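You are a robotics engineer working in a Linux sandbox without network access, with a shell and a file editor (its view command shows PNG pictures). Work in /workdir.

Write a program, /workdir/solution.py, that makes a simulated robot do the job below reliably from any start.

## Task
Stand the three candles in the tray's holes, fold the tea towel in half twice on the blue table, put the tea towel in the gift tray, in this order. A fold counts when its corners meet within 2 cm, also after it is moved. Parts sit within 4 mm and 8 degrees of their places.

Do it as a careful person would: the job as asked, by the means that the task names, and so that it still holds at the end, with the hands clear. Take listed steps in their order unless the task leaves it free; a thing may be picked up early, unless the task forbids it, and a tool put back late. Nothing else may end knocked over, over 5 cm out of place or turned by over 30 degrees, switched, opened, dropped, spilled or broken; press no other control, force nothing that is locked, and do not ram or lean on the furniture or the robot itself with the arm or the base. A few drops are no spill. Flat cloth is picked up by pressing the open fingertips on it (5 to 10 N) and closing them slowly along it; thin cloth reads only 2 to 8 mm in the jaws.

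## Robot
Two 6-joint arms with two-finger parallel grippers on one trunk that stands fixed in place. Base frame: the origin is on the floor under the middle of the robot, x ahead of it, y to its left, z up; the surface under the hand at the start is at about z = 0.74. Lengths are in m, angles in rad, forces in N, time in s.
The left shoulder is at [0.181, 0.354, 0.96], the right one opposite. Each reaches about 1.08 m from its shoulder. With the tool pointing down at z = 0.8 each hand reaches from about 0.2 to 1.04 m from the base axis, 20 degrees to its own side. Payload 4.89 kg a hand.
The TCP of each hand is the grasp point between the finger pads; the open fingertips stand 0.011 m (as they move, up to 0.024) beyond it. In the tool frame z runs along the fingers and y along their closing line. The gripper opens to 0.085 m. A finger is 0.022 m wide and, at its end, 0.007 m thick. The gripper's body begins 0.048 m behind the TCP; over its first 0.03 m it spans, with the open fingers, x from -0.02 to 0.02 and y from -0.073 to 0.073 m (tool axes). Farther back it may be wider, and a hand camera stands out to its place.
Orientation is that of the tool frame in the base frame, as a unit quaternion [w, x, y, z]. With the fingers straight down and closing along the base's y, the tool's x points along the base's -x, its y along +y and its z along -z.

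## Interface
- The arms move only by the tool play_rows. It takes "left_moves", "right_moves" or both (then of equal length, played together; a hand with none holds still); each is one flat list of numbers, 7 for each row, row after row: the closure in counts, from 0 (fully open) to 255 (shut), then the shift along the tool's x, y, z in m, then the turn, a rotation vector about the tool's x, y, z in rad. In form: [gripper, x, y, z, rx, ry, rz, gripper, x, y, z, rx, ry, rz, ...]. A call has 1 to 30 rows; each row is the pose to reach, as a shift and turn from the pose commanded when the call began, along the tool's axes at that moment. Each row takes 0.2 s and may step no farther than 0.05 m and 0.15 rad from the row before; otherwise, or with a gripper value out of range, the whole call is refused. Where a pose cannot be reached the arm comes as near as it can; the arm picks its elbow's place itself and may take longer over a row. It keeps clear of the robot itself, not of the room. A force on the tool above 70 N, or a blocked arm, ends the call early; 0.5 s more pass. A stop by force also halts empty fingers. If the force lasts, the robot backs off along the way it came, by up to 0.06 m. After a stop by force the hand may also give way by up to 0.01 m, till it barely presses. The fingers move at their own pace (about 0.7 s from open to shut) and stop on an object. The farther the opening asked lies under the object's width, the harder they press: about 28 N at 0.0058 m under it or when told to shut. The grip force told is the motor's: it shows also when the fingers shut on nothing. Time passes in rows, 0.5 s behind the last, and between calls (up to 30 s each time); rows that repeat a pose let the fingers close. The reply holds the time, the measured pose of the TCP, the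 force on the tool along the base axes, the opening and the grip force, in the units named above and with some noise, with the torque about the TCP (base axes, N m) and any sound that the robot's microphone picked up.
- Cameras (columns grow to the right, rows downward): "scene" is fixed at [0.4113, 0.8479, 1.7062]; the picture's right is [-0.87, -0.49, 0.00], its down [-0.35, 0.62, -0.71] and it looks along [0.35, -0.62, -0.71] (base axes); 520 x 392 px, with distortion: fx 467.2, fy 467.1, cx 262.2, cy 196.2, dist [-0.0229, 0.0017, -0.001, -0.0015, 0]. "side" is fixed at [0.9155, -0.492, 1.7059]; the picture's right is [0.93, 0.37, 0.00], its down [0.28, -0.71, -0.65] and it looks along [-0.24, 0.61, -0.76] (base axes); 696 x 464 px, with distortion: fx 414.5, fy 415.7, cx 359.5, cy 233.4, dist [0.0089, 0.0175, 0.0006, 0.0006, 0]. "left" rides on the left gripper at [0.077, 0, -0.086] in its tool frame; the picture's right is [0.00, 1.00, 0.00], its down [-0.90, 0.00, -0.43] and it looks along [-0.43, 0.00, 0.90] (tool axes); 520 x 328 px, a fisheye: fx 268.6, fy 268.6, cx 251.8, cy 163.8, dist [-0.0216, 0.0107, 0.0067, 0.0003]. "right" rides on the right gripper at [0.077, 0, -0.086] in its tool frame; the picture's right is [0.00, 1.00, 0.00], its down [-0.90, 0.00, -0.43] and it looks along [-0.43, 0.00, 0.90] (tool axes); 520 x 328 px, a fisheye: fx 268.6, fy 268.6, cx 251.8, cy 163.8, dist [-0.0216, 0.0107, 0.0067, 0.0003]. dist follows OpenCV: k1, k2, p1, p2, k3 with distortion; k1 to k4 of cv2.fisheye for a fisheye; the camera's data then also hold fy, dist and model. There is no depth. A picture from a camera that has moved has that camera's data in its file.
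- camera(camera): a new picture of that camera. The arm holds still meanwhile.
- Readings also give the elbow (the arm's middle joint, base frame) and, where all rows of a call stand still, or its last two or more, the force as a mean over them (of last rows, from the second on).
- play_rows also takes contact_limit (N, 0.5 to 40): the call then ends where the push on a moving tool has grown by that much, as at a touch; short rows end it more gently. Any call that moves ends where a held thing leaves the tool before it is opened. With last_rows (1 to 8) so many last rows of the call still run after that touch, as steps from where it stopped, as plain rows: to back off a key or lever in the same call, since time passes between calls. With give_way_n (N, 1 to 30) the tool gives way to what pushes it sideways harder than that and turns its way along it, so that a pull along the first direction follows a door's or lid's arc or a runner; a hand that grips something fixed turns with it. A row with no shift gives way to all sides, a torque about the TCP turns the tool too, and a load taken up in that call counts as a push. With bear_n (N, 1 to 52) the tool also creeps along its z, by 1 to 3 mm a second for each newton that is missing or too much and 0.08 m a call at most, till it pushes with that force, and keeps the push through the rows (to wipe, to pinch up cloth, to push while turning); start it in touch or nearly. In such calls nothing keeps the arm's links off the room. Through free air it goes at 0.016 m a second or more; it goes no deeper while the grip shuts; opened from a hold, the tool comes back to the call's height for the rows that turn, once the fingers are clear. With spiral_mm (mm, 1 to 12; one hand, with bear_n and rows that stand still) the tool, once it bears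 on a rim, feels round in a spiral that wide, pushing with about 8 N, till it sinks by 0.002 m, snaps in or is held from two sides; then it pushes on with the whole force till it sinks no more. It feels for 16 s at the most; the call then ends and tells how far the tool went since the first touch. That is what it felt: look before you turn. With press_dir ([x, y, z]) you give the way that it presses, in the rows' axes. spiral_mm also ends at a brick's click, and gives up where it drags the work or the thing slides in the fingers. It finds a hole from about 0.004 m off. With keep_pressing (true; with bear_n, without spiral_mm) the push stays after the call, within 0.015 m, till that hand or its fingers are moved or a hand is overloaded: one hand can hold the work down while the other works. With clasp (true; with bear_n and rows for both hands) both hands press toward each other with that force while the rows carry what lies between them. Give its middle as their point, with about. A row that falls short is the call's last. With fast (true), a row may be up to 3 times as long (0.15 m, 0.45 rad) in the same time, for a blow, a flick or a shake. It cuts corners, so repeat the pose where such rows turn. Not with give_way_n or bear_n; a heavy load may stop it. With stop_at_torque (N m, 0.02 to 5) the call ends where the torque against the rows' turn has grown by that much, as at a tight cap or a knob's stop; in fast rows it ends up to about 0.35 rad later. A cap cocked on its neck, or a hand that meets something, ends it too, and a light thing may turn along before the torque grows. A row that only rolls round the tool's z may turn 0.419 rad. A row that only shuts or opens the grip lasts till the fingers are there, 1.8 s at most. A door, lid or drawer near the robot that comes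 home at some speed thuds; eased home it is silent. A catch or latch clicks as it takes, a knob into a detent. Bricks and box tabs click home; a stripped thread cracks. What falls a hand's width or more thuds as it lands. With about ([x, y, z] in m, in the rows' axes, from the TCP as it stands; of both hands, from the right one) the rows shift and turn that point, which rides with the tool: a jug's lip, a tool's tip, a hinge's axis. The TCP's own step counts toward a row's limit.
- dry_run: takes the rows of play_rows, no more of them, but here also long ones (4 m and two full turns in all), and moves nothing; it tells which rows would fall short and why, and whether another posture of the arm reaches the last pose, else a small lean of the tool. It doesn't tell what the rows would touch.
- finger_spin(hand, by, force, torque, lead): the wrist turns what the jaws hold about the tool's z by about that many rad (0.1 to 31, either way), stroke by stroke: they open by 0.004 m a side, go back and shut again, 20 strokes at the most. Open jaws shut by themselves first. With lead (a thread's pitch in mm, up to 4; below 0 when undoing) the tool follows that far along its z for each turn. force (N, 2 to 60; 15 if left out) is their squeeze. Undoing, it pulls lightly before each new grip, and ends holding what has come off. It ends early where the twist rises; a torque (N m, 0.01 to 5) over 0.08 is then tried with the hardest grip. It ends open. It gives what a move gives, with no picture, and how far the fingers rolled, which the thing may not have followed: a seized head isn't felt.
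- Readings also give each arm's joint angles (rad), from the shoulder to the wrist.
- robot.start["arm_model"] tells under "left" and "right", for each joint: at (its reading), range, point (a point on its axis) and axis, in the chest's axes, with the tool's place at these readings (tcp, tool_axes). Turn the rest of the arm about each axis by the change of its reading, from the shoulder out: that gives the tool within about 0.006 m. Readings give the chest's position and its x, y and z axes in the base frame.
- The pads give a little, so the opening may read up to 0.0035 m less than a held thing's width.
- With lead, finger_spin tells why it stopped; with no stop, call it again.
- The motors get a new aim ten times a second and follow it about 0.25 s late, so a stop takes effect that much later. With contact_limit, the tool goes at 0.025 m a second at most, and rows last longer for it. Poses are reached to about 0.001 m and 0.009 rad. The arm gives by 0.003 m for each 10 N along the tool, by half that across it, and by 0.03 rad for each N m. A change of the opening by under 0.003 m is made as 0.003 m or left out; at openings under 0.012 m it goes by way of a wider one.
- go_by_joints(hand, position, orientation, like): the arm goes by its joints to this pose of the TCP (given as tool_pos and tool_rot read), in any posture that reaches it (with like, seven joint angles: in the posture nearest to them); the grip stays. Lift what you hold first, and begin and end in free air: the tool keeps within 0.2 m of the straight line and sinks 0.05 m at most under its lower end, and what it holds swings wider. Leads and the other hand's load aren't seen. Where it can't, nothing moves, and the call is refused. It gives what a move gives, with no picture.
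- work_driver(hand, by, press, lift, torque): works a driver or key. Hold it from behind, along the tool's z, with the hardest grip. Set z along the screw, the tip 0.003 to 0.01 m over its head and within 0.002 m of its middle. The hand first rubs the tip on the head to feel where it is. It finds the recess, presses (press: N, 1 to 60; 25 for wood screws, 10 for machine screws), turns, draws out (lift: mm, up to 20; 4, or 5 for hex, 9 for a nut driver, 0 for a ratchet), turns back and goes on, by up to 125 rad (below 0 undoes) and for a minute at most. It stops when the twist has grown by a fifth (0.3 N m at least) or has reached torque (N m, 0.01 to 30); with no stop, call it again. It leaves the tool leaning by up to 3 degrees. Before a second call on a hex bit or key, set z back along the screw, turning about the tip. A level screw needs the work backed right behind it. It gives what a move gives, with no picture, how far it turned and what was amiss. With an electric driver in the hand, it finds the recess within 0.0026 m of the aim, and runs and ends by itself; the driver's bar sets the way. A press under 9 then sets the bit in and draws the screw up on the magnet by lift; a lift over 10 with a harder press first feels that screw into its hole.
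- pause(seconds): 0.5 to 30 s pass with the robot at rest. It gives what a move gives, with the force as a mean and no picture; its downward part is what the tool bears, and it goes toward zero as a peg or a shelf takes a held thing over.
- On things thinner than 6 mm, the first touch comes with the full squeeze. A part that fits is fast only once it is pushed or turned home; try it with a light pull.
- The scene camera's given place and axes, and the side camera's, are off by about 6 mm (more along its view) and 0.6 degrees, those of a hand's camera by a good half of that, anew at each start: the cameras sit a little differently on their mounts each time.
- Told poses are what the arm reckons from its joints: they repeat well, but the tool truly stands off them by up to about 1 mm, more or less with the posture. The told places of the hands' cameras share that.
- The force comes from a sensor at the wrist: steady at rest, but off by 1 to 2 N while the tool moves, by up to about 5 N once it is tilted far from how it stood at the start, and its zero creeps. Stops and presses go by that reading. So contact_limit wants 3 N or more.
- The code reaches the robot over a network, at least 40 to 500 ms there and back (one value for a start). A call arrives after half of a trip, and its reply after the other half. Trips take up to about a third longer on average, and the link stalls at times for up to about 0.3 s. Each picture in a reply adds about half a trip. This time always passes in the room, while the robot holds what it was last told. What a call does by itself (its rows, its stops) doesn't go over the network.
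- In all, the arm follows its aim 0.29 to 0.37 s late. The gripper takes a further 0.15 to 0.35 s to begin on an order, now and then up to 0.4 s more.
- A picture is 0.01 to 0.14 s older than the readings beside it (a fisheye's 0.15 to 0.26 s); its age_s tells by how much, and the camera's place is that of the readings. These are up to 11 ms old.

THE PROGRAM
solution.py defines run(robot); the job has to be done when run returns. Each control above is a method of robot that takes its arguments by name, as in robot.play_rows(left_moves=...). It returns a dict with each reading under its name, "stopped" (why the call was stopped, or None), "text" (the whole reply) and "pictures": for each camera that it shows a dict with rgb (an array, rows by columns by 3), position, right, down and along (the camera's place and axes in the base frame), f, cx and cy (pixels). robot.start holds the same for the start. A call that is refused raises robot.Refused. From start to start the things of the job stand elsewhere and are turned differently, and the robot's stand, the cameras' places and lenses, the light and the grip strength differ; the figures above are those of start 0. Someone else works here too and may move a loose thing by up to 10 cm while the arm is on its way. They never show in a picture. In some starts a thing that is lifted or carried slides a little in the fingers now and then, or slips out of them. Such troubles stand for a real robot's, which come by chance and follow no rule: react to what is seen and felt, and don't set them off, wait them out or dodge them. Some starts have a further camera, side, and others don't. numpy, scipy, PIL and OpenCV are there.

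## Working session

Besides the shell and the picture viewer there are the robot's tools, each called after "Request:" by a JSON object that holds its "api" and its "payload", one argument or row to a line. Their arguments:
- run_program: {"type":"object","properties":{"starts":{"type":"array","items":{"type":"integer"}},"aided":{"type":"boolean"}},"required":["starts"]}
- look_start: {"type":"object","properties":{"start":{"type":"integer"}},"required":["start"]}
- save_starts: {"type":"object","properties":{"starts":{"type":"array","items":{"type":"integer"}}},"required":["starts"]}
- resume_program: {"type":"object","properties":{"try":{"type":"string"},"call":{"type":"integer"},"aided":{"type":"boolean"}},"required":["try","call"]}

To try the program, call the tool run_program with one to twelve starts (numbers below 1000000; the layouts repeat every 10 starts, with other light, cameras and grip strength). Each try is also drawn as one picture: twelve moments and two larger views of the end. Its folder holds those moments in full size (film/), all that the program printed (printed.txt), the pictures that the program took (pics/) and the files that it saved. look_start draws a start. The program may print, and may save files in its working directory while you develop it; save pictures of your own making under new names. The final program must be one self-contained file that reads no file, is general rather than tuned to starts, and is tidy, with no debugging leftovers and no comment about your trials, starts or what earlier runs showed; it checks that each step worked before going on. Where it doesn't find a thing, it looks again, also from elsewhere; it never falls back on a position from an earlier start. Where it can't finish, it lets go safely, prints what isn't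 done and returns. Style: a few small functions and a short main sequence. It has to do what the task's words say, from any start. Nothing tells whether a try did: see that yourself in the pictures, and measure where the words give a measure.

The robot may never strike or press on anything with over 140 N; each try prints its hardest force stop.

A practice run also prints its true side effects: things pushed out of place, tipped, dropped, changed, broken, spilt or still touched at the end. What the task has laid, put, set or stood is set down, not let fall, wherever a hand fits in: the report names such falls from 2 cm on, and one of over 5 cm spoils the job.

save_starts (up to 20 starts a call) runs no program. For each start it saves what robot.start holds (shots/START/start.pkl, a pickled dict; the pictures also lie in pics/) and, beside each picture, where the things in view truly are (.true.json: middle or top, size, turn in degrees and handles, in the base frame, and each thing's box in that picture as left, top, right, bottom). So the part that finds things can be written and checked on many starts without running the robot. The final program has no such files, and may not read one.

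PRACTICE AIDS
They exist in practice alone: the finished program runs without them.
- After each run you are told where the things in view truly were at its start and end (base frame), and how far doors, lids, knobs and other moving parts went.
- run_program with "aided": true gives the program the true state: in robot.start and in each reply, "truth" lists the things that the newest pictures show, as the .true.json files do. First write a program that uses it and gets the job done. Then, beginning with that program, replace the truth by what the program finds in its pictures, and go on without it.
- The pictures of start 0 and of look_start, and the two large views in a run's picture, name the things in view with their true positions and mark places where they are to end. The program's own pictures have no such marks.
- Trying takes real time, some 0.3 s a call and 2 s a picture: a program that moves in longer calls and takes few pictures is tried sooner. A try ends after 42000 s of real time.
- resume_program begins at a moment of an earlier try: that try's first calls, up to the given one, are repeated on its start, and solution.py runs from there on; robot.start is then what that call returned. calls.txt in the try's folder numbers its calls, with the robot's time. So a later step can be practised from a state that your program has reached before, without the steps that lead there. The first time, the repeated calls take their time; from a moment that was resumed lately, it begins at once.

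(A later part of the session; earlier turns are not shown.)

```bash
cd /workdir; cat src/towelsee.py src/towel.py exp.py
```

```text
TOWEL_LENGTH, TOWEL_WIDTH = 0.5, 0.35
STRIPES = (0.021, 0.038)  # from the short edges


class Corner:
    """A corner of the towel, with the directions in which its long and its short edge leave it."""

    def __init__(self, place, long, short, likeness=0.0):
        self.place, self.long, self.short, self.likeness = place, long, short, likeness
        self.inward = unit(long + short)


class Cloth:
    """The towel as it shows from above, put together from the nearest of the views at each place."""

    STEP = 0.002

    def __init__(self, scene, views, z=TABLE_Z + 0.002):
        self.table, self.grid = scene.table, table_grid(scene.table, self.STEP, 0.012)
        points = at_height(self.grid, z)
        nearness = np.array([view.sample(view.clear, points) / np.sum((points - view.position) ** 2, axis=-1)
                             for view in views])
        best = nearness.argmax(axis=0)
        self.seen = nearness.max(axis=0) > 0.5
        self.rgb = np.choose(best[..., None], [view.sample(view.rgb, points) for view in views])  # dev
        warmth, red = (np.choose(best, [view.sample(view.excess(*pair), points) for view in views]) for pair in ("rb", "rg"))
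        bare = np.median(warmth[self.seen & (warmth < -0.08)])
        covered = self.seen & (warmth > 0.4 * bare) & ~in_tray(scene.tray, self.grid, 0.025)
        self.mask = ndimage.binary_fill_holes(largest(opened(covered, 1)))
        self.points = self.grid[self.mask]
        self.rim = self.grid[self.mask & ~ndimage.binary_erosion(self.mask)]
        self.red = np.clip((red - np.median(red[self.mask])) / 0.14, 0, 1)
        self.area = len(self.points) * self.STEP ** 2

    def at(self, image, xy):
        """The values of one of this map's images at these places."""
        u, v = np.moveaxis(self.table.uv(xy) - self.table.uv(self.grid[0, 0]), -1, 0) / self.STEP
        return ndimage.map_coordinates(np.float32(image), [v, u], order=1)

    def corner_likeness(self, place, long, short):
        """From 0 to 1: how well the outline and the stripes fit a corner that lies flat (arrays of places)."""
        def mean(image, a, b):
            a, b = (np.ravel(values)[:, None] for values in np.meshgrid(a, b))
            return self.at(image, place[:, None] + a * long + b * short).mean(axis=1)

        along, stripes = np.linspace(0.005, 0.055, 6), np.array(STRIPES)
        edges = [mean(self.mask, *inner) - mean(self.mask, *outer)
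                 for inner, outer in (((0.004, along), (-0.004, along)), ((along, 0.004), (along, -0.004)))]
        print_ = mean(self.red, stripes, along) - mean(self.red, [0.01, stripes.mean(), 0.049], along)
        return (edges[0] + edges[1] + 2 * print_) / 4

    def corners(self, least=0.7):
        """The corners that lie flat and free, clearest first."""
        cover = self.at(cv2.blur(np.float32(self.mask), (15, 15)), self.rim)
        tips = self.rim[cover < 0.42]
        found = []
        for angle in np.radians(np.arange(0, 360, 6)):
            for hand in (1, -1):
                long, short = towards(angle), hand * across(towards(angle))
                places = tips - 0.001 * (long + short)
                found += [Corner(place, long, short, likeness)
                          for place, likeness in zip(places, self.corner_likeness(places, long, short)) if likeness > least]
        corners = []
        for corner in sorted(found, key=lambda corner: -corner.likeness):
            if all(np.linalg.norm(corner.place - other.place) > 0.03 for other in corners):
                corners.append(corner)
        return corners

    def tip(self, direction):
        """The outermost point in this direction, taken as a corner."""
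        place = self.points[(self.points @ direction).argmax()]
        inward = unit(self.points[np.linalg.norm(self.points - place, axis=1) < 0.05].mean(axis=0) - place + 1e-9)
        return Corner(place, unit(inward + across(inward)), unit(inward - across(inward)))


FINGER = 0.0245  # the shut fingertips beyond the grasp point
CLOTH_Z = TABLE_Z + 0.001
CORNER_INSET = 0.03
DIAGONAL = np.hypot(TOWEL_LENGTH, TOWEL_WIDTH)
V = dict(drag=0.08, sweep=0.035)  # dev


def tip_pose(xy, height, yaw, tilt=0.0, roll=0.0):
    """The pose that has the lowest edge of the shut fingertips this high above the cloth on the table."""
    pose = pose_at((*xy, CLOTH_Z + height + 0.011 * abs(np.sin(tilt)) + 0.008 * abs(np.sin(roll))), yaw, tilt, roll)
    pose[:3] -= FINGER * axes(pose)[:, 2]
    return pose


def fingertips(pose):
    return (pose[:3] + FINGER * axes(pose)[:, 2])[:2]


def reach_tip(hand, xy, height=0.0, yaw=None, tilting=1, rolling=1):
    """The pose with the fingertips at this point that leans outwards no more than the arm's reach needs."""
    yaw = bearing(hand, xy) if yaw is None else yaw
    tilt, roll = towards(bearing(hand, xy) - yaw) * [tilting, rolling]
    poses = [tip_pose(xy, height, yaw, lean * tilt, lean * roll) for lean in np.arange(0, 0.6 + min(7 * height, 0.7), 0.05)]
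    return next((pose for pose in poses if spare_reach(hand, pose) > 0.01), poses[-1])


def reach_margin(hand, xy, height=0.0):
    """Roughly how much farther out the fingertips could go at this height above the table."""
    radius = np.linalg.norm(xy - arm_base(hand)[:2], axis=-1)
    return np.minimum(np.interp(height, [0, 0.1, 0.35, 0.62], [1.04, 1.09, 1.09, 1.0]) - radius, radius - 0.36)


def table_margin(scene, xy):
    """How far these points are from the table's edges, the tray and the things at the back."""
    u, v = np.moveaxis(scene.table.uv(xy), -1, 0)
    edges = np.minimum(scene.table.length / 2 - np.abs(u), np.minimum(v, scene.table.depth - v)) - 0.012
    u, v = np.moveaxis(scene.tray.uv(xy), -1, 0)
    tray = np.maximum(np.abs(u) - 0.118, np.abs(v + 0.144) - 0.19) - 0.04
    return np.minimum(np.minimum(edges, tray), scene.fixtures.query(xy)[0] - 0.03)


def laying_way(length):
    """Place (v) and height of the fingertips while they lay this length of hanging cloth down behind them."""
    return [(-length - V["drag"], length + 0.02), (-length, length - 0.02), (-0.04, 0.03), (0, 0.002)]


def find_place(scene, length, width, holds, then=(), yaw=None, ahead=None):
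    """Where to lay cloth that hangs `length` from the hands. It will cover u within +-width/2 and v from -length
    to 0 of the frame returned. holds: each hand's u; then: (hand, u, v) that is to be well within reach afterwards;
    yaw: how the frame would need no turning of the cloth. Also returns each hand's u, mirrored if that is better."""
    middles, turns = table_grid(scene.table, 0.02).reshape(-1, 2), scene.table.yaw + np.radians(np.arange(0, 360, 7.5))
    origin, deep = np.repeat(middles, len(turns), axis=0), np.tile(towards(turns).T, (len(middles), 1))
    left = deep[:, ::-1] * [-1, 1]
    room = np.min([table_margin(scene, origin + u * left + v * deep) for u in np.linspace(-width / 2, width / 2, 4)
                   for v in np.linspace(-length, 0.02, 5)], axis=0)
    scores = []
    for sign in (1, -1):
        stops = [(hand, u, v, height, 0) for hand, u in holds.items() for v, height in laying_way(length)[::3]]
        reach = np.min([reach_margin(hand, origin + sign * u * left + v * deep, height) - more
                        for hand, u, v, height, more in stops + [(*stop, 0, 0.08) for stop in then]], axis=0)
        crossed = np.maximum(0.7 - sign * left[:, 1], 0) if len(holds) == 2 else 0
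        crossed = crossed if ahead is None else np.maximum(0.6 - deep @ ahead, 0)
        turned = 0 if yaw is None else np.abs(left @ towards(yaw))
        scores.append(2 * np.minimum(room, 0.04) + np.minimum(reach, 0.1) + 5 * np.minimum(np.minimum(room, reach), 0)
                      - crossed - 0.03 * turned)
        scene.dev = getattr(scene, "dev", [])[-1:] + [(room, reach)]  # dev
    mirrored, best = np.unravel_index(np.argmax(scores), np.shape(scores))
    scene.info = f"{scene.table.uv(origin[best])} {np.degrees(wrap(heading(deep[best]) - scene.table.yaw)):.0f} room {room[best]:.3f} reach {scene.dev[mirrored][1][best]:.3f}"  # dev
    return Frame(origin[best], deep[best]), {hand: -u if mirrored else u for hand, u in holds.items()}, np.max(scores)


def pinch(arms, poses, opening=0.04, press=0.0015):
    """Presses the open fingertips on the cloth under these poses and shuts them along it."""
    go(arms, {hand: raised(pose, pose[2] + 0.022) for hand, pose in poses.items()}, opening)
    for hand, pose in poses.items():
        arms.move({hand: [raised(pose, pose[2] - 0.008)]}, contact_limit=4)
    arms.move({hand: [raised(arms.aim[hand], arms.aim[hand][2] - press)] for hand in poses})
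    arms.grip(dict.fromkeys(poses, 0.0), rows=2)
    arms.log(f"pinched {opening}", *poses)  # dev
    return all(arms.width(hand) > 0.0005 for hand in poses)


def pinch_corner(arms, hand, corner):
    return pinch(arms, {hand: reach_tip(hand, corner.place + CORNER_INSET * corner.inward)})


def lift(arms, frame, holds, length, yaws=None):
    """Raises the held cloth till it hangs, and takes it to where its laying begins."""
    v, top = laying_way(length)[0]
    ways = {}
    for hand, u in holds.items():
        here, there, yaw = fingertips(arms.aim[hand]), frame.at(u, v), (yaws or {}).get(hand)
        ways[hand] = [raised(arms.aim[hand], arms.aim[hand][2] + 0.03)] + [
            reach_tip(hand, here + share * (there - here), height, None if yaw is None else arms.aim[hand][3] + share * (yaw - arms.aim[hand][3]), tilting=yaw is None)
            for share, height in ((0.1 if yaw is None else 0, 0.6 * top), (0.5 if yaw is None else 0, top + 0.01), (1, top))]
    arms.move(ways)
    arms.log("lifted", *holds)  # dev


def stretch(arms, most):
    """Moves the hands apart till the cloth between them is taut. Returns their distance then, or None."""
    gap = fingertips(arms.aim["left"]) - fingertips(arms.aim["right"])
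    shift = np.r_[unit(gap) * (most - np.linalg.norm(gap)) / 2, 0, 0, 0, 0]
    taut = arms.move({hand: [arms.aim[hand] + SIDE[hand] * shift] for hand in HANDS}, contact_limit=3)
    gap = np.linalg.norm(fingertips(arms.pose("left")) - fingertips(arms.pose("right")))
    arms.log(f"taut {gap:.3f} {bool(taut)}", *HANDS)  # dev
    return gap if taut else None


def lay(arms, frame, holds, length, yaws=None):
    """Lays the hanging cloth down, drawing it along so that its lower edge trails."""
    arms.move({hand: [reach_tip(hand, frame.at(u, v), height, (yaws or {}).get(hand), tilting=yaws is None)
                      for v, height in laying_way(length)] for hand, u in holds.items()}, speed=0.2)
    arms.log("laid", *holds)  # dev


def release(arms, hands, forwards, opening=0.04):
    """Opens the fingers and draws them off forwards, which strokes the pinched fold flat."""
    arms.grip(dict.fromkeys(hands, opening))
    steps = [np.r_[V["sweep"] * forwards, rise, 0, 0, 0] for rise in (0.004, 0.06)]
    arms.move({hand: [arms.aim[hand] + step for step in steps] for hand in hands}, speed=0.12)


def see_towel(arms, scene, middle, hand=None, distance=0.6, yaw=None):
    hand = hand or nearer_hand(middle)
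    yaw = None if yaw is None else near_bearing(hand, middle, yaw, np.pi)
    if yaw is not None and abs(yaw - bearing(hand, middle)) > 0.9:
        yaw = bearing(hand, middle) + np.clip(yaw - bearing(hand, middle), -0.9, 0.9)
    return Cloth(scene, [look_at(arms, hand, at_height(middle, TABLE_Z), distance, yaw, 0.1, 0.2)])


def report(arms, tag, frame=None):
    t = arms.thing("tea towel")
    c = np.array(t[0]["own_corners"])
    if frame is not None:
        c[:, :2] = frame.uv(c); c[:, 2] -= CLOTH_Z
    arms.log(f"== {tag}: {np.round(c * 1000).astype(int).tolist()} open {t[0]['lies_open']} top {t[0]['top_z']}")
    return np.array(t[0]["own_corners"]), t[0]["lies_open"]


def see(arms, scene, tag, middle, hand=None, distance=0.6, yaw=None, frame=None):
    arms.tag = tag
    cloth = see_towel(arms, scene, middle, hand, distance, yaw)
    cloth.true, cloth.open = report(arms, tag, frame)
    arms.tag = ""
    return cloth


def side_look(arms, tag, frame=None):
    arms.truth = arms.robot.camera(camera="scene").get("truth") or arms.truth
    arms.calls += 1
    if arms.thing("tea towel"):
        report(arms, tag, frame)


def best_near(arms, cloth, place, radius, direction):
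    near = [k for k in cloth.corners(0.6) if np.linalg.norm(k.place - place) < radius]
    k = near[0] if near else cloth.tip(direction)
    arms.log(f"corner like {k.likeness:.2f} err {np.linalg.norm(cloth.true[:, :2] - k.place, axis=1).min():.3f}")
    return k


def unfold(arms, scene, middle):
    L = DIAGONAL - CORNER_INSET
    lanes = {}
    for h in HANDS:
        lanes[h] = find_place(scene, L, 0.16, {h: 0}, [(OTHER[h], 0, -L)], ahead=np.array([0, SIDE[h]]))
        arms.log(f"lane {h} {scene.info} score {lanes[h][2]:.3f}")
    keeper = max(HANDS, key=lambda h: lanes[h][2]); other = OTHER[keeper]
    lane = lanes[keeper][0]
    cloth = see(arms, scene, "heap", middle)
    cs = [k for k in cloth.corners(0.4) if reach_margin(keeper, k.place) > 0]
    k = cs[0] if cs else cloth.tip(unit(arm_base(keeper)[:2] - middle))
    arms.log(f"first like {k.likeness:.2f} err {np.linalg.norm(cloth.true[:, :2] - k.place, axis=1).min():.3f}")
    for n in range(3):
        pinch_corner(arms, keeper, k)
        go(arms, {other: rest_pose(other)})
        lift(arms, lane, {keeper: 0}, L)
        lay(arms, lane, {keeper: 0}, L)
        cloth = see(arms, scene, "trail", lane.at(0, -0.5), other, 0.45, frame=lane)
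        k = best_near(arms, cloth, cloth.tip(-lane.deep).place, 0.03, -lane.deep)
        length = np.linalg.norm(k.place - lane.origin)
        arms.log(f"length {length:.3f}")
        if length > 0.535 and n > 0 or length > 0.555:
            break
        release(arms, [keeper], lane.deep)
        go(arms, {other: rest_pose(other)})
    depth = TOWEL_LENGTH * TOWEL_WIDTH / DIAGONAL
    frame, holds, _ = find_place(scene, depth, 0.56, {"left": 0.25, "right": -0.25}, [(other, 0.1 * SIDE[other], -depth)])
    arms.log(f"diagonal {scene.info}")
    pinch_corner(arms, other, k)
    lift(arms, frame, holds, depth)
    gap = stretch(arms, 0.6) or 0.55
    holds = {h: np.sign(u) * (gap - 0.01) / 2 for h, u in holds.items()}
    lay(arms, frame, holds, depth)
    release(arms, [other], frame.deep)
    spot = frame.at(0.1 * np.sign(holds[other]), -depth)
    cloth = see(arms, scene, "diagonal", frame.at(0.12 * np.sign(holds[other]), -0.2), other, 0.5, frame=frame)
    k = best_near(arms, cloth, spot, 0.07, unit(-frame.deep + 0.6 * np.sign(holds[other]) * frame.left))
    L = TOWEL_WIDTH - 0.02
    frame, holds, _ = find_place(scene, L, 0.5, {"left": 0.21, "right": -0.21}, [(h, 0.235 * SIDE[h], -0.155) for h in HANDS])
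    arms.log(f"long {scene.info}")
    pinch_corner(arms, other, k)
    lift(arms, frame, holds, L)
    gap = stretch(arms, 0.5) or 0.45
    side_look(arms, "hung", frame)
    holds = {h: np.sign(u) * (gap - 0.008) / 2 for h, u in holds.items()}
    lay(arms, frame, holds, L)
    release(arms, HANDS, frame.deep)
    return frame, see(arms, scene, "flat", frame.at(0, -0.155), yaw=frame.yaw, frame=frame)


def crease_yaw(hand, xy, crease):
    return near_bearing(hand, xy, heading(crease), np.pi)


def turned(yaw, crease):
    return yaw + wrap(heading(crease) - yaw, np.pi)


def run(robot):
    arms = Arms(robot)
    k = int(abs(robot.start["pictures"]["scene"]["position"][0]) * 1e4)
    V.update(sweep=(0.035, 0.035, 0.0)[k % 3], open2=(0.045, 0.07)[k // 3 % 2], press2=(0.0015, 0.003)[k // 6 % 2])
    scene = find_scene(arms)
    arms.log(f"variant {V} table {scene.table.origin} {scene.table.yaw:.3f} candles {scene.candles}")
    back = scene.clutter[scene.table.uv(scene.clutter)[:, 1] > 0.53]
    done = place_candles(arms, scene)
    arms.log(f"CANDLES {done}")
    scene.fixtures = spatial.KDTree(np.vstack([back, (9, 9)]))
    pickle.dump(dict(table=vars(scene.table), tray=vars(scene.tray), back=back), open("scene.pkl", "wb"))
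    middle = scene.table.at(0.1, 0.22)
    for attempt in range(2):
        frame, cloth = unfold(arms, scene, middle)
        middle = cloth.points.mean(axis=0)
        if cloth.open > 0.8:
            break
    else:
        return
    # first fold: up by the middles of the short edges
    mid, along, length, width = bounding_box(cloth.points)
    along = along * np.sign(along[1]); deep = across(along) * np.sign(across(along) @ frame.deep)
    arms.log(f"box {length:.3f} {width:.3f}")
    mid = mid + (TOWEL_WIDTH - width) / 2 * deep
    poses = {}
    for h in HANDS:
        line = cloth.points[np.abs((cloth.points - mid) @ deep) < 0.02]
        xy = mid + SIDE[h] * along * (np.max(SIDE[h] * (line - mid) @ along) - 0.016)
        poses[h] = reach_tip(h, xy, 0, crease_yaw(h, xy, along), rolling=0)
    pinch(arms, poses, 0.045)
    L = TOWEL_WIDTH / 2 - 0.02
    gap = np.linalg.norm(fingertips(poses["left"]) - fingertips(poses["right"]))
    frame, holds, _ = find_place(scene, L, 0.5, {"left": gap / 2, "right": -gap / 2}, [("right", 0, -0.06), ("left", 0.235, 0), ("right", -0.235, 0)], heading(deep))
    arms.log(f"fold1 {scene.info}")
    yaws = {h: turned(poses[h][3], frame.left) for h in HANDS}
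    lift(arms, frame, holds, L, yaws)
    gap = stretch(arms, 0.5) or gap
    side_look(arms, "hung1", frame)
    holds = {h: np.sign(u) * (gap - 0.005) / 2 for h, u in holds.items()}
    lay(arms, frame, holds, L, yaws)
    release(arms, HANDS, frame.deep, 0.025)
    cloth = see(arms, scene, "fold1", frame.at(0, -0.07), distance=0.45, yaw=frame.yaw, frame=frame)
    # second fold: up by the middle of the strip
    mid, along, length, width = bounding_box(cloth.points)
    arms.log(f"box {length:.3f} {width:.3f}")
    hand = "right" if reach_margin("right", mid) > 0.1 else "left"
    pose = reach_tip(hand, mid, 0, crease_yaw(hand, mid, across(along)), rolling=0)
    pinch(arms, {hand: pose}, V["open2"], V["press2"])
    L = TOWEL_LENGTH / 2 - V["open2"] / 2
    frame, holds, _ = find_place(scene, L, 0.22, {hand: 0}, [("right", 0, 0)], heading(along))
    arms.log(f"fold2 {scene.info}")
    yaws = {hand: turned(pose[3], frame.left)}
    lift(arms, frame, holds, L, yaws)
    side_look(arms, "hung2", frame)
    lay(arms, frame, holds, L, yaws)
    release(arms, [hand], frame.deep, 0.025)
    cloth = see(arms, scene, "fold2", frame.at(0, -0.1), distance=0.4, frame=frame)
    # into the tray by the crease
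    uv = frame.uv(cloth.points)
    u = np.median(uv[:, 0]); v = uv[np.abs(uv[:, 0] - u) < 0.015, 1].max()
    xy = frame.at(u, v - 0.018)
    pose = reach_tip("right", xy, 0, crease_yaw("right", xy, frame.left), rolling=0)
    pinch(arms, {"right": pose}, 0.055, V["press2"])
    L = TOWEL_LENGTH / 2 - 0.025
    tray = Frame(scene.tray.at(0, -0.184 - 0.105), -scene.tray.deep)
    yaw = turned(pose[3], tray.left)
    if abs(yaw - bearing("right", tray.origin)) > 2.4:
        yaw -= np.pi * np.sign(yaw - bearing("right", tray.origin))
    way = [(xy, 0.03, pose[3]), (xy, L + 0.08, pose[3]), (tray.at(0, -L + 0.01), L + 0.07, yaw), (tray.at(0, -L + 0.01), L + 0.02, yaw)]
    arms.move({"right": [reach_tip("right", *w, tilting=0) for w in way]}, 0.15)
    side_look(arms, "hung3", tray)
    arms.move({"right": [reach_tip("right", tray.at(0, v), h + 0.005, yaw, tilting=0) for v, h in ((-L + 0.04, L - 0.015), (-0.02, 0.04), (0, 0.004))]}, 0.12)
    V["sweep"] = min(V["sweep"], 0.012)
    release(arms, ["right"], tray.deep, 0.025)
    arms.tag = "tray"
    look_at(arms, "right", at_height(scene.tray.at(0, -0.17), TABLE_Z), 0.45, scene.tray.yaw, 0.1, 0.2)
    report(arms, "tray", tray)
```

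```bash
cd /workdir; cat src/scene.py src/candles.py
```

```text
CANDLE_RADIUS, CANDLE_HEIGHT = 0.022, 0.071
TRAY_FLOOR, INSERT_TOP, TRAY_RIM = TABLE_Z + 0.005, TABLE_Z + 0.025, TABLE_Z + 0.04
HOLE_RADIUS, HOLE_PITCH = 0.023, 0.074


class Frame:
    """Plane coordinates: v runs along `deep`, and u to the left of it."""

    def __init__(self, origin, deep):
        self.origin, self.deep, self.left = np.array(origin, float), unit(deep), across(unit(deep))
        self.yaw = heading(deep)

    def at(self, u, v):
        return self.origin + np.multiply.outer(u, self.left) + np.multiply.outer(v, self.deep)

    def uv(self, xy):
        return (np.asarray(xy)[..., :2] - self.origin) @ np.array([self.left, self.deep]).T

    def grid(self, u_range, v_range, step):
        return self.at(*np.meshgrid(np.arange(*u_range, step), np.arange(*v_range, step)))


def disc(radius):
    """A round kernel with this radius in pixels."""
    size = 2 * int(round(radius)) + 1
    return cv2.getStructuringElement(cv2.MORPH_ELLIPSE, (size, size))


def opened(mask, radius):
    return cv2.morphologyEx(mask.astype(np.uint8), cv2.MORPH_OPEN, disc(radius)) > 0


def closed(mask, radius):
    return cv2.morphologyEx(mask.astype(np.uint8), cv2.MORPH_CLOSE, disc(radius)) > 0


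def largest(mask):
    labels, count = ndimage.label(mask)
    return labels == 1 + np.bincount(labels.ravel(), minlength=2)[1:].argmax()


def bounding_box(points):
    """Middle, direction of the long side, length and width of the smallest rectangle round these points."""
    corners = cv2.boxPoints(cv2.minAreaRect(np.float32(points))).astype(float)
    short, long = sorted((corners[1] - corners[0], corners[2] - corners[1]), key=np.linalg.norm)
    return corners.mean(axis=0), unit(long + 1e-9), np.linalg.norm(long), np.linalg.norm(short)


def table_points(views):
    """The places in the table's plane that show the blue top."""
    grid = Frame((0, 0), (1, 0)).grid((-1.6, 1.6), (-0.6, 1.6), 0.005)
    blue = np.max([view.sample(view.blue(), at_height(grid, TABLE_Z)) for view in views], axis=0)
    return grid[largest(opened(blue > 0.5, 3))]


def find_table(views):
    """A frame at the middle of the table's near edge, or None."""
    points = table_points(views)
    if len(points) < 8000:
        return None
    middle, lengthwise, length, depth = bounding_box(points)
    deep = across(lengthwise) * np.sign(across(lengthwise) @ middle)
    table = Frame(middle - deep * depth / 2, deep)
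    table.length, table.depth = length, depth
    return table


def table_grid(table, step, margin=0.0):
    return table.grid((-table.length / 2 + margin, table.length / 2 - margin), (margin, table.depth - margin), step)


def find_tray(view, table):
    """A frame at the middle hole of the insert, with the open part of the tray towards -v; or None."""
    grid = table_grid(table, 0.002)
    pink = opened(view.sample(view.pink(), at_height(grid, INSERT_TOP)) > 0.6, 2)
    insert = largest(closed(pink, 8)) & pink
    if insert.sum() < 1200:
        return None
    middle, row, length, width = bounding_box(grid[insert])
    if not (0.2 < length < 0.26 and 0.055 < width < 0.13):
        return None
    sides = [Frame(middle, sign * across(row)) for sign in (1, -1)]
    wood = view.excess("g", "b")
    return max(sides, key=lambda tray: view.sample(wood, at_height(tray.grid((-0.08, 0.08), (-0.12, -0.07), 0.01),
                                                                   TRAY_FLOOR)).mean())


def in_tray(tray, xy, margin=0.0):
    u, v = np.moveaxis(tray.uv(xy), -1, 0)
    return (np.abs(u) < 0.118 + margin) & (v < 0.046 + margin) & (v > -0.334 - margin)


def tray_in_place(view, tray):
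    """Whether the insert's front edge shows where it was, from end to end."""
    def pinkness(v, outside):
        return view.sample(view.pink(), at_height(tray.at(np.linspace(-0.102, 0.102, 30), v), INSERT_TOP), outside)

    view.dev = np.sort(pinkness(-0.031, 1))[1], np.sort(pinkness(-0.06, 0))[-2]  # dev
    return np.sum(pinkness(-0.031, 1) < 0.4) < 2 and np.sum(pinkness(-0.06, 0) > 0.6) < 2


def lid_surround(view):
    """An image that is low on the candles' gold lids and high on the table."""
    return -np.clip(view.excess("r", "b"), -0.15, 0.15) / 0.3


def is_lid(view, middle, z):
    """Whether an even gold disc shows here."""
    lid = at_height(middle + np.vstack([circle(0.006), circle(0.012), circle(0.017)]), z)
    red, yellow = (view.sample(view.excess(*pair), lid) for pair in ("rg", "gb"))
    return np.mean((np.abs(red - 0.055) < 0.07) & (yellow > 0) & (yellow < 0.42)) > 0.85 and np.mean(yellow > 0.07) > 0.3


def find_candles(view, table, tray):
    """The candles that stand on the table, clearest first."""
    step, top = 0.002, TABLE_Z + CANDLE_HEIGHT
    grid = table.grid((-table.length / 2, table.length / 2), (-0.02, table.depth - 0.12), step)
    surround, blue = lid_surround(view), view.blue()
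    radii = np.hypot(*np.mgrid[-14:15, -14:15]) * step
    inner, outer = (np.abs(radii - CANDLE_RADIUS - d) < 0.0015 for d in (-0.003, 0.003))
    rim = cv2.filter2D(view.sample(surround, at_height(grid, top)), -1, outer / outer.sum() - inner / inner.sum())
    peaks = (rim == ndimage.maximum_filter(rim, 31)) & (rim > 0.3) & ~in_tray(tray, grid, 0.01)
    candles = []
    for spot in grid[peaks][np.argsort(-rim[peaks])]:
        middle, _ = fit_disc(view, surround, spot, CANDLE_RADIUS - 0.001, top, 0.004)
        beside = view.sample(blue, at_height(middle + circle(0.031), top)) > 0.5
        if is_lid(view, middle, top) and (beside & np.roll(beside, len(beside) // 2)).mean() > 0.06:
            candles.append(middle)
    return candles


def find_fallen(view, table, tray):
    """The likeliest candle that lies on its side: how like one it is, its middle and the way to its foot; or None."""
    grid = table_grid(table, 0.003, 0.012)
    amber, blue = view.amber() * view.clear, view.blue()
    glass = opened(view.sample(amber, at_height(grid, TABLE_Z + 1.6 * CANDLE_RADIUS)) > 0.5, 1)
    pale = np.clip(1 - np.abs(view.excess("r", "b")) / 0.2, 0, 1) * (1 - blue) * view.clear
    labels, count = ndimage.label(glass)
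    fits = []
    for index in np.argsort(-np.bincount(labels.ravel())[1:])[:4] + 1:
        spot = grid[labels == index].mean(axis=0)
        z = (TRAY_FLOOR if in_tray(tray, spot) else TABLE_Z) + CANDLE_RADIUS

        def likeness(shifts):
            """shifts: x, y and a hundredth of the foot's direction."""
            foot = towards(100 * shifts[:, 2] + turn).T[:, None]
            middle = (spot + shifts[:, :2])[:, None] + offset * foot

            def band(image, lengthwise, sideways, lift):
                a, b = (np.ravel(values)[:, None] for values in np.meshgrid(lengthwise, sideways))
                points = at_height(middle + a * foot + b * foot[..., ::-1] * [-1, 1], z + lift)
                return view.sample(image, points).mean(axis=1)

            top, whole = ([-0.012, -0.004, 0.004, 0.012], 0.018), np.linspace(-0.028, 0.028, 6)
            return (band(amber, [0.019, 0.025, 0.031], *top) + band(pale, [-0.008, 0, 0.008], *top)
                    + 0.5 * (band(amber, [-0.021], *top) - band(amber, [-0.032], *top))
                    + band(blue, whole, [-0.026, 0.026], 0) - band(blue, whole, [-0.018, 0.018], 0)
                    + 0.5 * (band(blue, [-0.04, 0.04], *top) - band(blue, [-0.032, 0.032], *top)))

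        offset = -0.025
        for turn in np.arange(0, 2 * np.pi, 0.6):
            shift, score = best_shift(likeness, 3, 0.008, 7)
            foot = towards(100 * shift[2] + turn)
            fits.append((score, spot + shift[:2] + offset * foot, foot))
    return max(fits, key=lambda fit: fit[0], default=None)


def held_lid_height(view, pose):
    """How high the lid of the candle between the fingers is, from where its far rim shows."""
    heights = pose[2] + np.arange(-0.02, 0.03, 0.001)
    rim = pose[:2] + CANDLE_RADIUS * towards(pose[3])
    gold = view.sample(view.excess("g", "b"), np.column_stack([np.tile(rim, (len(heights), 1)), heights]))
    return heights[np.cumsum(np.sign(gold - 0.09)).argmax()]


CANDLE_GRIP = CANDLE_HEIGHT - 0.012  # the grasp point above the candle's foot
CLEAR_Z = TABLE_Z + 0.14  # empty fingers pass over everything at this height
VIEWPOINTS = [(0, 0), (0.12, 0.08), (-0.12, -0.08), (0.08, -0.1)]  # shifts of a survey: to the left, and outwards


class Scene:
    """What is known of the table and the things on it."""

    def __init__(self, table, tray):
        self.table, self.tray = table, tray
        self.candles, self.seated, self.clutter = [], [], np.zeros((0, 2))

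    def room(self, points, ignoring):
        """How far these points are from the things on the table, but for the one at `ignoring`."""
        others = self.clutter[(np.linalg.norm(self.clutter - ignoring, axis=1) > 0.075)
                              & ~in_tray(self.tray, self.clutter, 0.04)]
        return spatial.KDTree(np.vstack([others, *self.seated, (9, 9)])).query(points)[0]


def reach_pose(hand, xy, z, most=0.6):
    """The pose at this point with the least tilt that the arm reaches; None if there is none."""
    for lean in np.arange(0, most + 0.01, 0.05):
        pose = pose_at((*xy, z), bearing(hand, xy), lean)
        if spare_reach(hand, pose) > 0.012:
            return pose
    return None


def nearer_hand(xy):
    return min(HANDS, key=lambda hand: np.linalg.norm(xy - arm_base(hand)[:2]))


def raised(pose, z):
    return np.array([*pose[:2], z, *pose[3:]])


def rest_pose(hand):
    """Out of the other arm's way, in front of the hand's own shoulder."""
    xy = arm_base(hand)[:2] + 0.5 * towards(0.1 * SIDE[hand])
    return pose_at((*xy, TABLE_Z + 0.3), bearing(hand, xy))


def route(arms, hand, goal):
    """The way of an empty hand to a pose: up first, and down last."""
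    here = arms.aim[hand]
    way = [raised(here, CLEAR_Z)] if here[2] < CLEAR_Z - 0.01 else []
    return way + ([raised(goal, CLEAR_Z)] if goal[2] < CLEAR_Z - 0.01 else []) + [goal]


def arm_gap(hand, place, other_place):
    """How far the other hand is from this hand's arm when that reaches to place, seen from above."""
    return np.linalg.norm(np.linspace(arm_base(hand)[:2], place[:2]) - other_place[:2], axis=1).min()


def go(arms, goals, opening=JAW_SPAN):
    """Takes empty hands to their poses. A hand that is in the other one's way goes first, or aside."""
    goals = dict(goals)
    for hand in list(goals):
        other = OTHER[hand]
        crowded = min(arm_gap(hand, goals[hand], arms.aim[other]), arm_gap(other, arms.aim[other], goals[hand])) < 0.4
        if crowded and (other in goals or arms.jaws[other] > 0):
            arms.move({other: route(arms, other, goals.get(other, rest_pose(other)))})
            break
    arms.move({hand: route(arms, hand, goal) for hand, goal in goals.items()}, jaws=dict.fromkeys(goals, opening))


def survey(arms, middle, yaw, attempt=0, distance=0.6):
    """One view of each half of the table; from other places with each attempt."""
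    left, out = VIEWPOINTS[attempt % len(VIEWPOINTS)]
    frame = Frame(middle, towards(yaw))
    poses = {hand: view_pose(hand, at_height(frame.at(left + 0.27 * SIDE[hand], out), TABLE_Z), distance, yaw, 0.3)
             for hand in HANDS}
    go(arms, {hand: rest_pose(hand) if pose is None else pose for hand, pose in poses.items()})
    return [arms.look(hand) for hand in poses]


def note_things(scene, views):
    """Updates the standing candles and the covered places of the table from these views."""
    scene.candles = []
    for view in views:
        for candle in find_candles(view, scene.table, scene.tray):
            if (np.linalg.norm(candle - view.position[:2]) < 0.65 and any(reach_pose(hand, candle, CLEAR_Z) is not None for hand in HANDS)
                    and all(np.linalg.norm(candle - known) > 0.035 for known in scene.candles)):
                scene.candles.append(candle)
    grid = table_grid(scene.table, 0.005, 0.015)
    blue = np.max([view.sample(view.blue(), at_height(grid, TABLE_Z)) for view in views], axis=0)
    scene.clutter = grid[opened(blue < 0.4, 2)]


def find_scene(arms):
    """Finds the table, the tray and the candles; None if they aren't to be seen."""
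    start = [View(picture) for picture in arms.robot.start["pictures"].values()]
    middle = np.median(table_points(start), axis=0)
    for attempt in range(len(VIEWPOINTS)):
        views = survey(arms, middle - 0.12 * unit(middle), heading(middle), attempt)
        table = find_table(views)
        trays = [tray for view in views if table and (tray := find_tray(view, table))]
        if trays:
            scene = Scene(table, trays[-1])
            note_things(scene, views)
            return scene
    return None


def free_spot(scene, candle, hands, reach, room, edge=0.08):
    """A place for this candle on the table, with room round it and within reach of these hands."""
    grid = table_grid(scene.table, 0.01, edge).reshape(-1, 2)
    grid = grid[~in_tray(scene.tray, grid, room)]
    far = np.max([np.linalg.norm(grid - arm_base(hand)[:2], axis=1) for hand in hands], axis=0)
    cost = (8 * np.maximum(far - reach, 0) + 10 * (far > reach + 0.115) + 0.5 * np.linalg.norm(grid - candle, axis=1)
            - 25 * np.minimum(scene.room(grid, candle), room))
    return grid[cost.argmin()]


def carry_way(scene, hand, start, end):
    """The way of a candle's foot from start to end: round what lies between or, failing that, over it."""
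    ways = []
    for detour in np.arange(-0.24, 0.25, 0.03):
        share = np.linspace(0, 1, int((np.linalg.norm(end - start) + 2 * abs(detour)) / 0.035) + 2)[:, None]
        way = start + share * (end - start) + detour * np.sin(np.pi * share) * across(unit(end - start))
        height = np.where(in_tray(scene.tray, way, 0.065), TRAY_RIM + 0.022, TABLE_Z + 0.022)
        height[1:-1][scene.room(way[1:-1], start) < 0.05] = TABLE_Z + 0.11
        height = np.maximum(height, ndimage.maximum_filter1d(height, 3) - 0.02)
        depth, far = scene.table.uv(way)[:, 1], np.linalg.norm(way - arm_base(hand)[:2], axis=1)
        astray = depth.min() < min(0.06, depth[0], depth[-1]) or far.max() > max(0.88, far[0], far[-1])
        ways.append((np.sum(height - TABLE_Z) + 9 * astray * abs(detour) / 0.03, np.column_stack([way, height])))
    return min(ways, key=lambda entry: entry[0])[1]


def holds_candle(arms, hand):
    return 0.036 < arms.width(hand) < 0.05


def look_at(arms, hand, target, distance, yaw=None, slant=0.3, offset=0.3):
    """A view of the target from this near, or from as near as the arm gets."""
    poses = (view_pose(hand, target, distance + more, yaw, slant, offset) for more in (0, 0.1, 0.2, 0.4))
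    go(arms, {hand: next((pose for pose in poses if pose is not None), rest_pose(hand))})
    return arms.look(hand)


def sight_candle(arms, scene, hand, spot):
    """Looks closely for a standing candle near this spot and returns its exact place, or None."""
    for _ in range(3):
        view = look_at(arms, hand, at_height(spot, TABLE_Z + CANDLE_HEIGHT), 0.23)
        seen = [candle for candle in find_candles(view, scene.table, scene.tray) if np.linalg.norm(candle - spot) < 0.15]
        nearest = min(seen, key=lambda candle: np.linalg.norm(candle - spot), default=None)
        if nearest is None or np.linalg.norm(nearest - spot) < 0.03:
            return nearest
        spot = nearest
    return None


def grasp_candle(arms, hand, pose, opening=0.068):
    go(arms, {hand: raised(pose, pose[2] + 0.04)}, opening)
    if not arms.move({hand: [pose]}, contact_limit=5):
        arms.grip({hand: 0.03})
    arms.log(f"grasp {pose}", hand)  # dev
    return holds_candle(arms, hand)


def carry_candle(arms, scene, hand, start, end, floor):
    """Takes the candle at start and brings it over end. Returns whether the hand still holds it."""
    poses = [reach_pose(hand, xy, z) for xy in (start, end) for z in (TABLE_Z + CANDLE_GRIP, CLEAR_Z)]
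    if any(pose is None for pose in poses):
        return False
    tilt = max(pose[4] for pose in poses)
    feet = [(*start, TABLE_Z), *carry_way(scene, hand, start, end), (*end, floor + 0.02)]
    way = [pose_at((x, y, z + CANDLE_GRIP), bearing(hand, (x, y)), tilt) for x, y, z in feet]
    if grasp_candle(arms, hand, way[0]):
        arms.move({hand: way[1:]})
    arms.log(f"carried to {end} top {max(f[2] for f in feet):.3f}", hand)  # dev
    return holds_candle(arms, hand)


def let_go(arms, hand):
    arms.grip({hand: max(0.056, arms.jaws[hand])})
    arms.move({hand: [raised(arms.aim[hand], max(CLEAR_Z, arms.aim[hand][2]))]})


def lower(arms, hand, z, force=6):
    """Lowers the hand towards this height till what it holds touches."""
    arms.move({hand: [raised(arms.aim[hand], z - 0.004)]}, contact_limit=force)
    arms.log("lowered " + arms.text()[:40], hand)  # dev


def seat_candle(arms, hand):
    """Lowers the held candle into the hole under it, feeling for the hole if it meets the rim."""
    def on_rim():
        return (arms.pose(hand)[2] > TRAY_FLOOR + CANDLE_GRIP + 0.005
                and held_lid_height(arms.look(hand), arms.pose(hand)) > TRAY_FLOOR + CANDLE_HEIGHT + 0.006)

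    lower(arms, hand, TRAY_FLOOR + CANDLE_GRIP)
    if not on_rim():
        return
    lower(arms, hand, TRAY_FLOOR + CANDLE_GRIP, force=12)
    if on_rim():
        down = axes(arms.aim[hand]).T @ [0, 0, -1]
        arms.play({hand: [(arms.aim[hand], arms.jaws[hand])] * 2}, bear_n=8, spiral_mm=5, press_dir=list(map(float, down)))
        arms.log("spiral " + arms.text(), hand)  # dev


def sight_holes(arms, scene):
    """Looks closely at the insert; returns the places of its empty holes, or None if it isn't seen."""
    for distance in (0.26, 0.26, 0.45, 0.26):
        view = look_at(arms, "right", at_height(scene.tray.origin, INSERT_TOP), distance, scene.tray.yaw, 0.2, 0.25)
        expected, tray = scene.tray.origin, find_tray(view, scene.table)
        scene.tray = tray or scene.tray
        if tray and distance < 0.3 and np.linalg.norm(tray.origin - expected) < 0.04:
            shade = np.log(view.rgb[..., 0] + 10)
            fits = [fit_disc(view, shade, tray.at(k * HOLE_PITCH, 0.003), HOLE_RADIUS, INSERT_TOP) for k in (-1, 0, 1)]
            scene.seated = [tray.at(k * HOLE_PITCH, 0) for k, (_, clarity) in zip((-1, 0, 1), fits) if clarity <= 0.35]
            arms.log(f"holes {fits}")  # dev
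            return [hole for hole, clarity in fits if clarity > 0.35]
    return None


def relay_candle(arms, scene, spot):
    """The left hand brings a candle to where the right one reaches it; returns that place, or None."""
    spot = sight_candle(arms, scene, "left", spot)
    if spot is None:
        return None
    relay = free_spot(scene, spot, HANDS, 0.9, 0.07)
    scene.clutter = scene.clutter[np.linalg.norm(scene.clutter - spot, axis=1) > 0.05]
    held = carry_candle(arms, scene, "left", spot, relay, TABLE_Z)
    if held:
        lower(arms, "left", TABLE_Z + CANDLE_GRIP)
    let_go(arms, "left")
    return relay if held else None


def fetch_candle(arms, scene, spot, hole):
    """Stands the candle near this spot in the hole. Returns whether all went as meant."""
    if reach_pose("right", spot, CLEAR_Z, most=0.5) is None:
        spot = relay_candle(arms, scene, spot)
    if spot is None or (spot := sight_candle(arms, scene, "right", spot)) is None:
        return False
    placed = carry_candle(arms, scene, "right", spot, hole, INSERT_TOP)
    scene.clutter = scene.clutter[np.linalg.norm(scene.clutter - spot, axis=1) > 0.05]
    if placed and tray_in_place(arms.look("right"), scene.tray):
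        seat_candle(arms, "right")
    elif placed:
        arms.log("TRAY MOVED")  # dev
        back = pose_at((*spot, TABLE_Z + CANDLE_GRIP + 0.02), bearing("right", spot), arms.aim["right"][4])
        arms.move({"right": [raised(arms.aim["right"], CLEAR_Z + 0.03), raised(back, CLEAR_Z + 0.03), back]})
        lower(arms, "right", TABLE_Z + CANDLE_GRIP)
        placed = False
    let_go(arms, "right")
    return placed


def lying_grip(middle, foot, floor):
    """The grip across a lying candle that leans most towards its foot: that lean, the hand and the pose."""
    place = (*(middle - 0.015 * foot), floor + CANDLE_RADIUS + 0.01)
    for sign in (1, -1):
        for lean in np.arange(0.5, -0.61, -0.05):
            for hand in reversed(HANDS):
                pose = pose_at(place, near_bearing(hand, place, heading(sign * foot)), sign * lean)
                if min(spare_reach(hand, pose), spare_reach(hand, raised(pose, CLEAR_Z))) > 0.012:
                    return min(lean, sign), hand, pose
    return None


def stand_up_candle(arms, scene, views):
    """Stands a fallen candle up again or, if no hand can lean enough for that, lays it where one can."""
    hints = [hint for view in views if (hint := find_fallen(view, scene.table, scene.tray))]
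    if not hints:
        return
    middle = max(hints, key=lambda hint: hint[0])[1]
    floor = TRAY_FLOOR if in_tray(scene.tray, middle) else TABLE_Z
    view = look_at(arms, nearer_hand(middle), at_height(middle, floor), 0.3, slant=0.05, offset=0.2)
    fallen = find_fallen(view, scene.table, scene.tray)
    arms.log(f"fallen {fallen} {fallen and lying_grip(*fallen[1:], floor)}")  # dev
    if not fallen or fallen[0] < 2.2 or not (grip := lying_grip(*fallen[1:], floor)):
        return
    lean, hand, start = grip
    spot = free_spot(scene, middle, [hand], 0.78, 0.15, edge=0.18)
    yaw = bearing(hand, spot) + np.copysign(np.pi / 2, start[3] - bearing(hand, start))
    end = (pose_at((*spot, TABLE_Z + 0.052), yaw, lean - np.pi / 2) if lean > 0.19
           else pose_at((*spot, TABLE_Z + 0.032), yaw, start[4]))
    if grasp_candle(arms, hand, start, 0.058):
        arms.move({hand: [raised(start, CLEAR_Z), raised(end, CLEAR_Z + 0.02), raised(end, end[2] + 0.025)]})
        lower(arms, hand, end[2] - 0.01)
    let_go(arms, hand)


def place_candles(arms, scene):
    """Returns whether all three holes have their candles."""
    for attempt in range(14):
        holes = sight_holes(arms, scene)
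        if not holes:
            return holes is not None
        if not scene.candles:
            views = survey(arms, scene.table.at(0.03, 0.22), scene.table.yaw, attempt)
            note_things(scene, views)
            arms.log(f"candles {scene.candles}")  # dev
            if not scene.candles:
                stand_up_candle(arms, scene, views)
                continue
        scene.candles.sort(key=lambda candle: -np.linalg.norm(candle - arm_base("right")[:2]))
        if not fetch_candle(arms, scene, scene.candles.pop(), holes[0]):
            scene.candles = []
    return False
```

```bash
cd /workdir; cat dev.py dev2.py brief.py mont.py; ls runs/009_start40 runs/009_start40/film | head -50; nproc; free -g
```

```text
import glob, json, pickle, os, sys
for f in ("core","view","scene"):
    exec(open(f"/workdir/src/{f}.py").read())
from PIL import Image
def grid(ims, cols, out="pics/m.png"):
    h=max(i.shape[0] for i in ims); w=max(i.shape[1] for i in ims)
    W=np.zeros((h*((len(ims)+cols-1)//cols), w*cols,3),np.uint8)
    for k,i in enumerate(ims):
        i=np.clip(i,0,255).astype(np.uint8)
        if i.ndim==2: i=np.dstack([i]*3)
        W[h*(k//cols):h*(k//cols)+i.shape[0], w*(k%cols):w*(k%cols)+i.shape[1]]=i
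    Image.fromarray(W).save(out)
def logs(pat):
    return {d.split('start')[-1]: pickle.load(open(d+'/log.pkl','rb')) for d in sorted(glob.glob(f'runs/{pat}'), key=lambda d:int(d.split('start')[-1].split('_')[0])) if os.path.exists(d+'/log.pkl')}
def views(d):
    out=[]
    with open(f'runs/{d}/views.pkl' if not d.startswith('runs') else d+'/views.pkl','rb') as f:
        while True:
            try: e=pickle.load(f)
            except EOFError: return out
            e['pic']['rgb']=cv2.imdecode(e['pic']['rgb'],1); e['view']=View(e['pic'],e['shift']); p=np.r_[e['poses'][e['hand']],0][:6]; e['view'].hide_fingers(p[:3],axes(p),e['widths'][e['hand']]); out.append(e)
def true_table(es):
    t=[x for e in es for x in (e['truth'] or []) if x['name']=='blue table'][0]; d=towards(np.radians(t['yaw']+90))
    T=Frame(np.array(t['top'][:2])-0.34*d,d); T.length=1.3; T.depth=.7; return T
def label(im,t):
    im=np.ascontiguousarray(np.clip(im,0,255).astype(np.uint8)); cv2.putText(im,str(t),(3,12),0,0.45,(0,0,0),3); cv2.putText(im,str(t),(3,12),0,0.45,(255,255,0),1); return im
exec(open("/workdir/dev.py").read()); exec(open("/workdir/src/candles.py").read()); exec(open("/workdir/src/towelsee.py").read())
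def load_scene(d):
    p=pickle.load(open(f'runs/{d}/scene.pkl','rb'))
    def fr(v):
        f=Frame(v['origin'],v['deep']); f.__dict__.update(v); return f
    sc=Scene(fr(p['table']),fr(p['tray'])); sc.back=p['back']; return sc
def maps(d):
    sc=load_scene(d); es=[e for e in views(d) if e['tag']]; out=[]
    for a,b in zip(es,es[1:]):
        if a['tag']==b['tag'] and a['hand']=='left' and b['hand']=='right':
            c=Cloth(sc,[a['view'],b['view']]); t=[x for e in (a,b) for x in e['truth'] or [] if x['name']=='tea towel']
            out.append((a['tag'],c,np.array(t[-1]['own_corners']) if t else None,sc))
    return out
def draw(c,tc,sc,txt,u0=170):
    im=np.ascontiguousarray(np.clip(c.rgb,0,255).astype(np.uint8))
    if tc is not None:
        for k,p in enumerate(tc):
            q=np.unravel_index(np.linalg.norm(c.grid-p[:2],axis=-1).argmin(),c.mask.shape); cv2.circle(im,(int(q[1]),int(q[0])),4,[(255,0,0),(0,255,0),(0,0,255),(0,0,0)][k],1)
    return label(im[::-1,:u0:-1][40:],txt)
import re,sys,glob
for d in sorted(glob.glob(f'runs/{sys.argv[1]}')):
    L=open(d+'/log.txt').read().split('\n'); i=[k for k,l in enumerate(L) if 'CANDLES' in l]
    out=[]
    for l in L[(i[0] if i else 0):]:
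        b=re.sub(r'^#\d+ \[.*?\] ','',l)
        w=' '.join(f"{h}{float(x)*1000:.1f}" for h,x in re.findall(r'([lr]):\[.*?\] w=([0-9.]+)',b))
        if b.startswith('pinched'): out.append('P:'+w)
        elif b.startswith('lifted'): out.append('up:'+w)
        elif b.startswith('taut'): out.append('T'+b.split()[1]+b.split()[2][0]+':'+w)
        elif b.startswith(('first','corner')): out.append('c'+b.split()[2]+'/'+str(int(float(b.split()[4])*1000)))
        elif b.startswith('length'): out.append('len'+b.split()[1])
        elif b.startswith('SHORT'): out.append('SHORT'+b.split()[1]+(w[:1]))
        elif b.startswith('=='): out.append(('\n   ' if 'heap' in b else '')+'['+b.split()[1][:-1]+' '+re.search(r'open ([0-9.]+)',b).group(1)+']')
        elif b.startswith(('CANDLES','box','!')): out.append(b)
    print(d[5:],' '.join(out))
import sys, glob, os
from PIL import Image, ImageDraw
def mont(files, out, cols=3, w=520, h=392):
    rows=(len(files)+cols-1)//cols
    W=Image.new('RGB',(w*cols,h*rows))
    for i,f in enumerate(files):
        im=Image.open(f).convert('RGB'); s=min(w/im.width,h/im.height); im=im.resize((int(im.width*s),int(im.height*s)),Image.LANCZOS)
        d=ImageDraw.Draw(im); t=f.split('/')[1][-12:]+' '+os.path.basename(f)[:-4] if f.startswith('runs') else os.path.basename(f); d.rectangle((0,0,6*len(t)+4,11),fill='black'); d.text((2,0),t,fill='yellow')
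        W.paste(im,(w*(i%cols),h*(i//cols)))
    W.save(out)
if __name__=='__main__':
    cols,w,h=map(int,sys.argv[1].split(','))
    mont(sys.argv[2:],'pics/m.png',cols,w,h)
runs/009_start40:
calls.txt
film
film.png
log.txt
pics
printed.txt
scene.pkl
solution.py
views.pkl

runs/009_start40/film:
00_0s.png
01_24s.png
02_49s.png
03_68s.png
04_104s.png
05_131s.png
06_171s.png
07_215s.png
08_271s.png
09_304s.png
10_383s.png
11_451s.png
2
               total        used        free      shared  buff/cache   available
Mem:               3           0           3           0           0           3
Swap:              0           0           0
```

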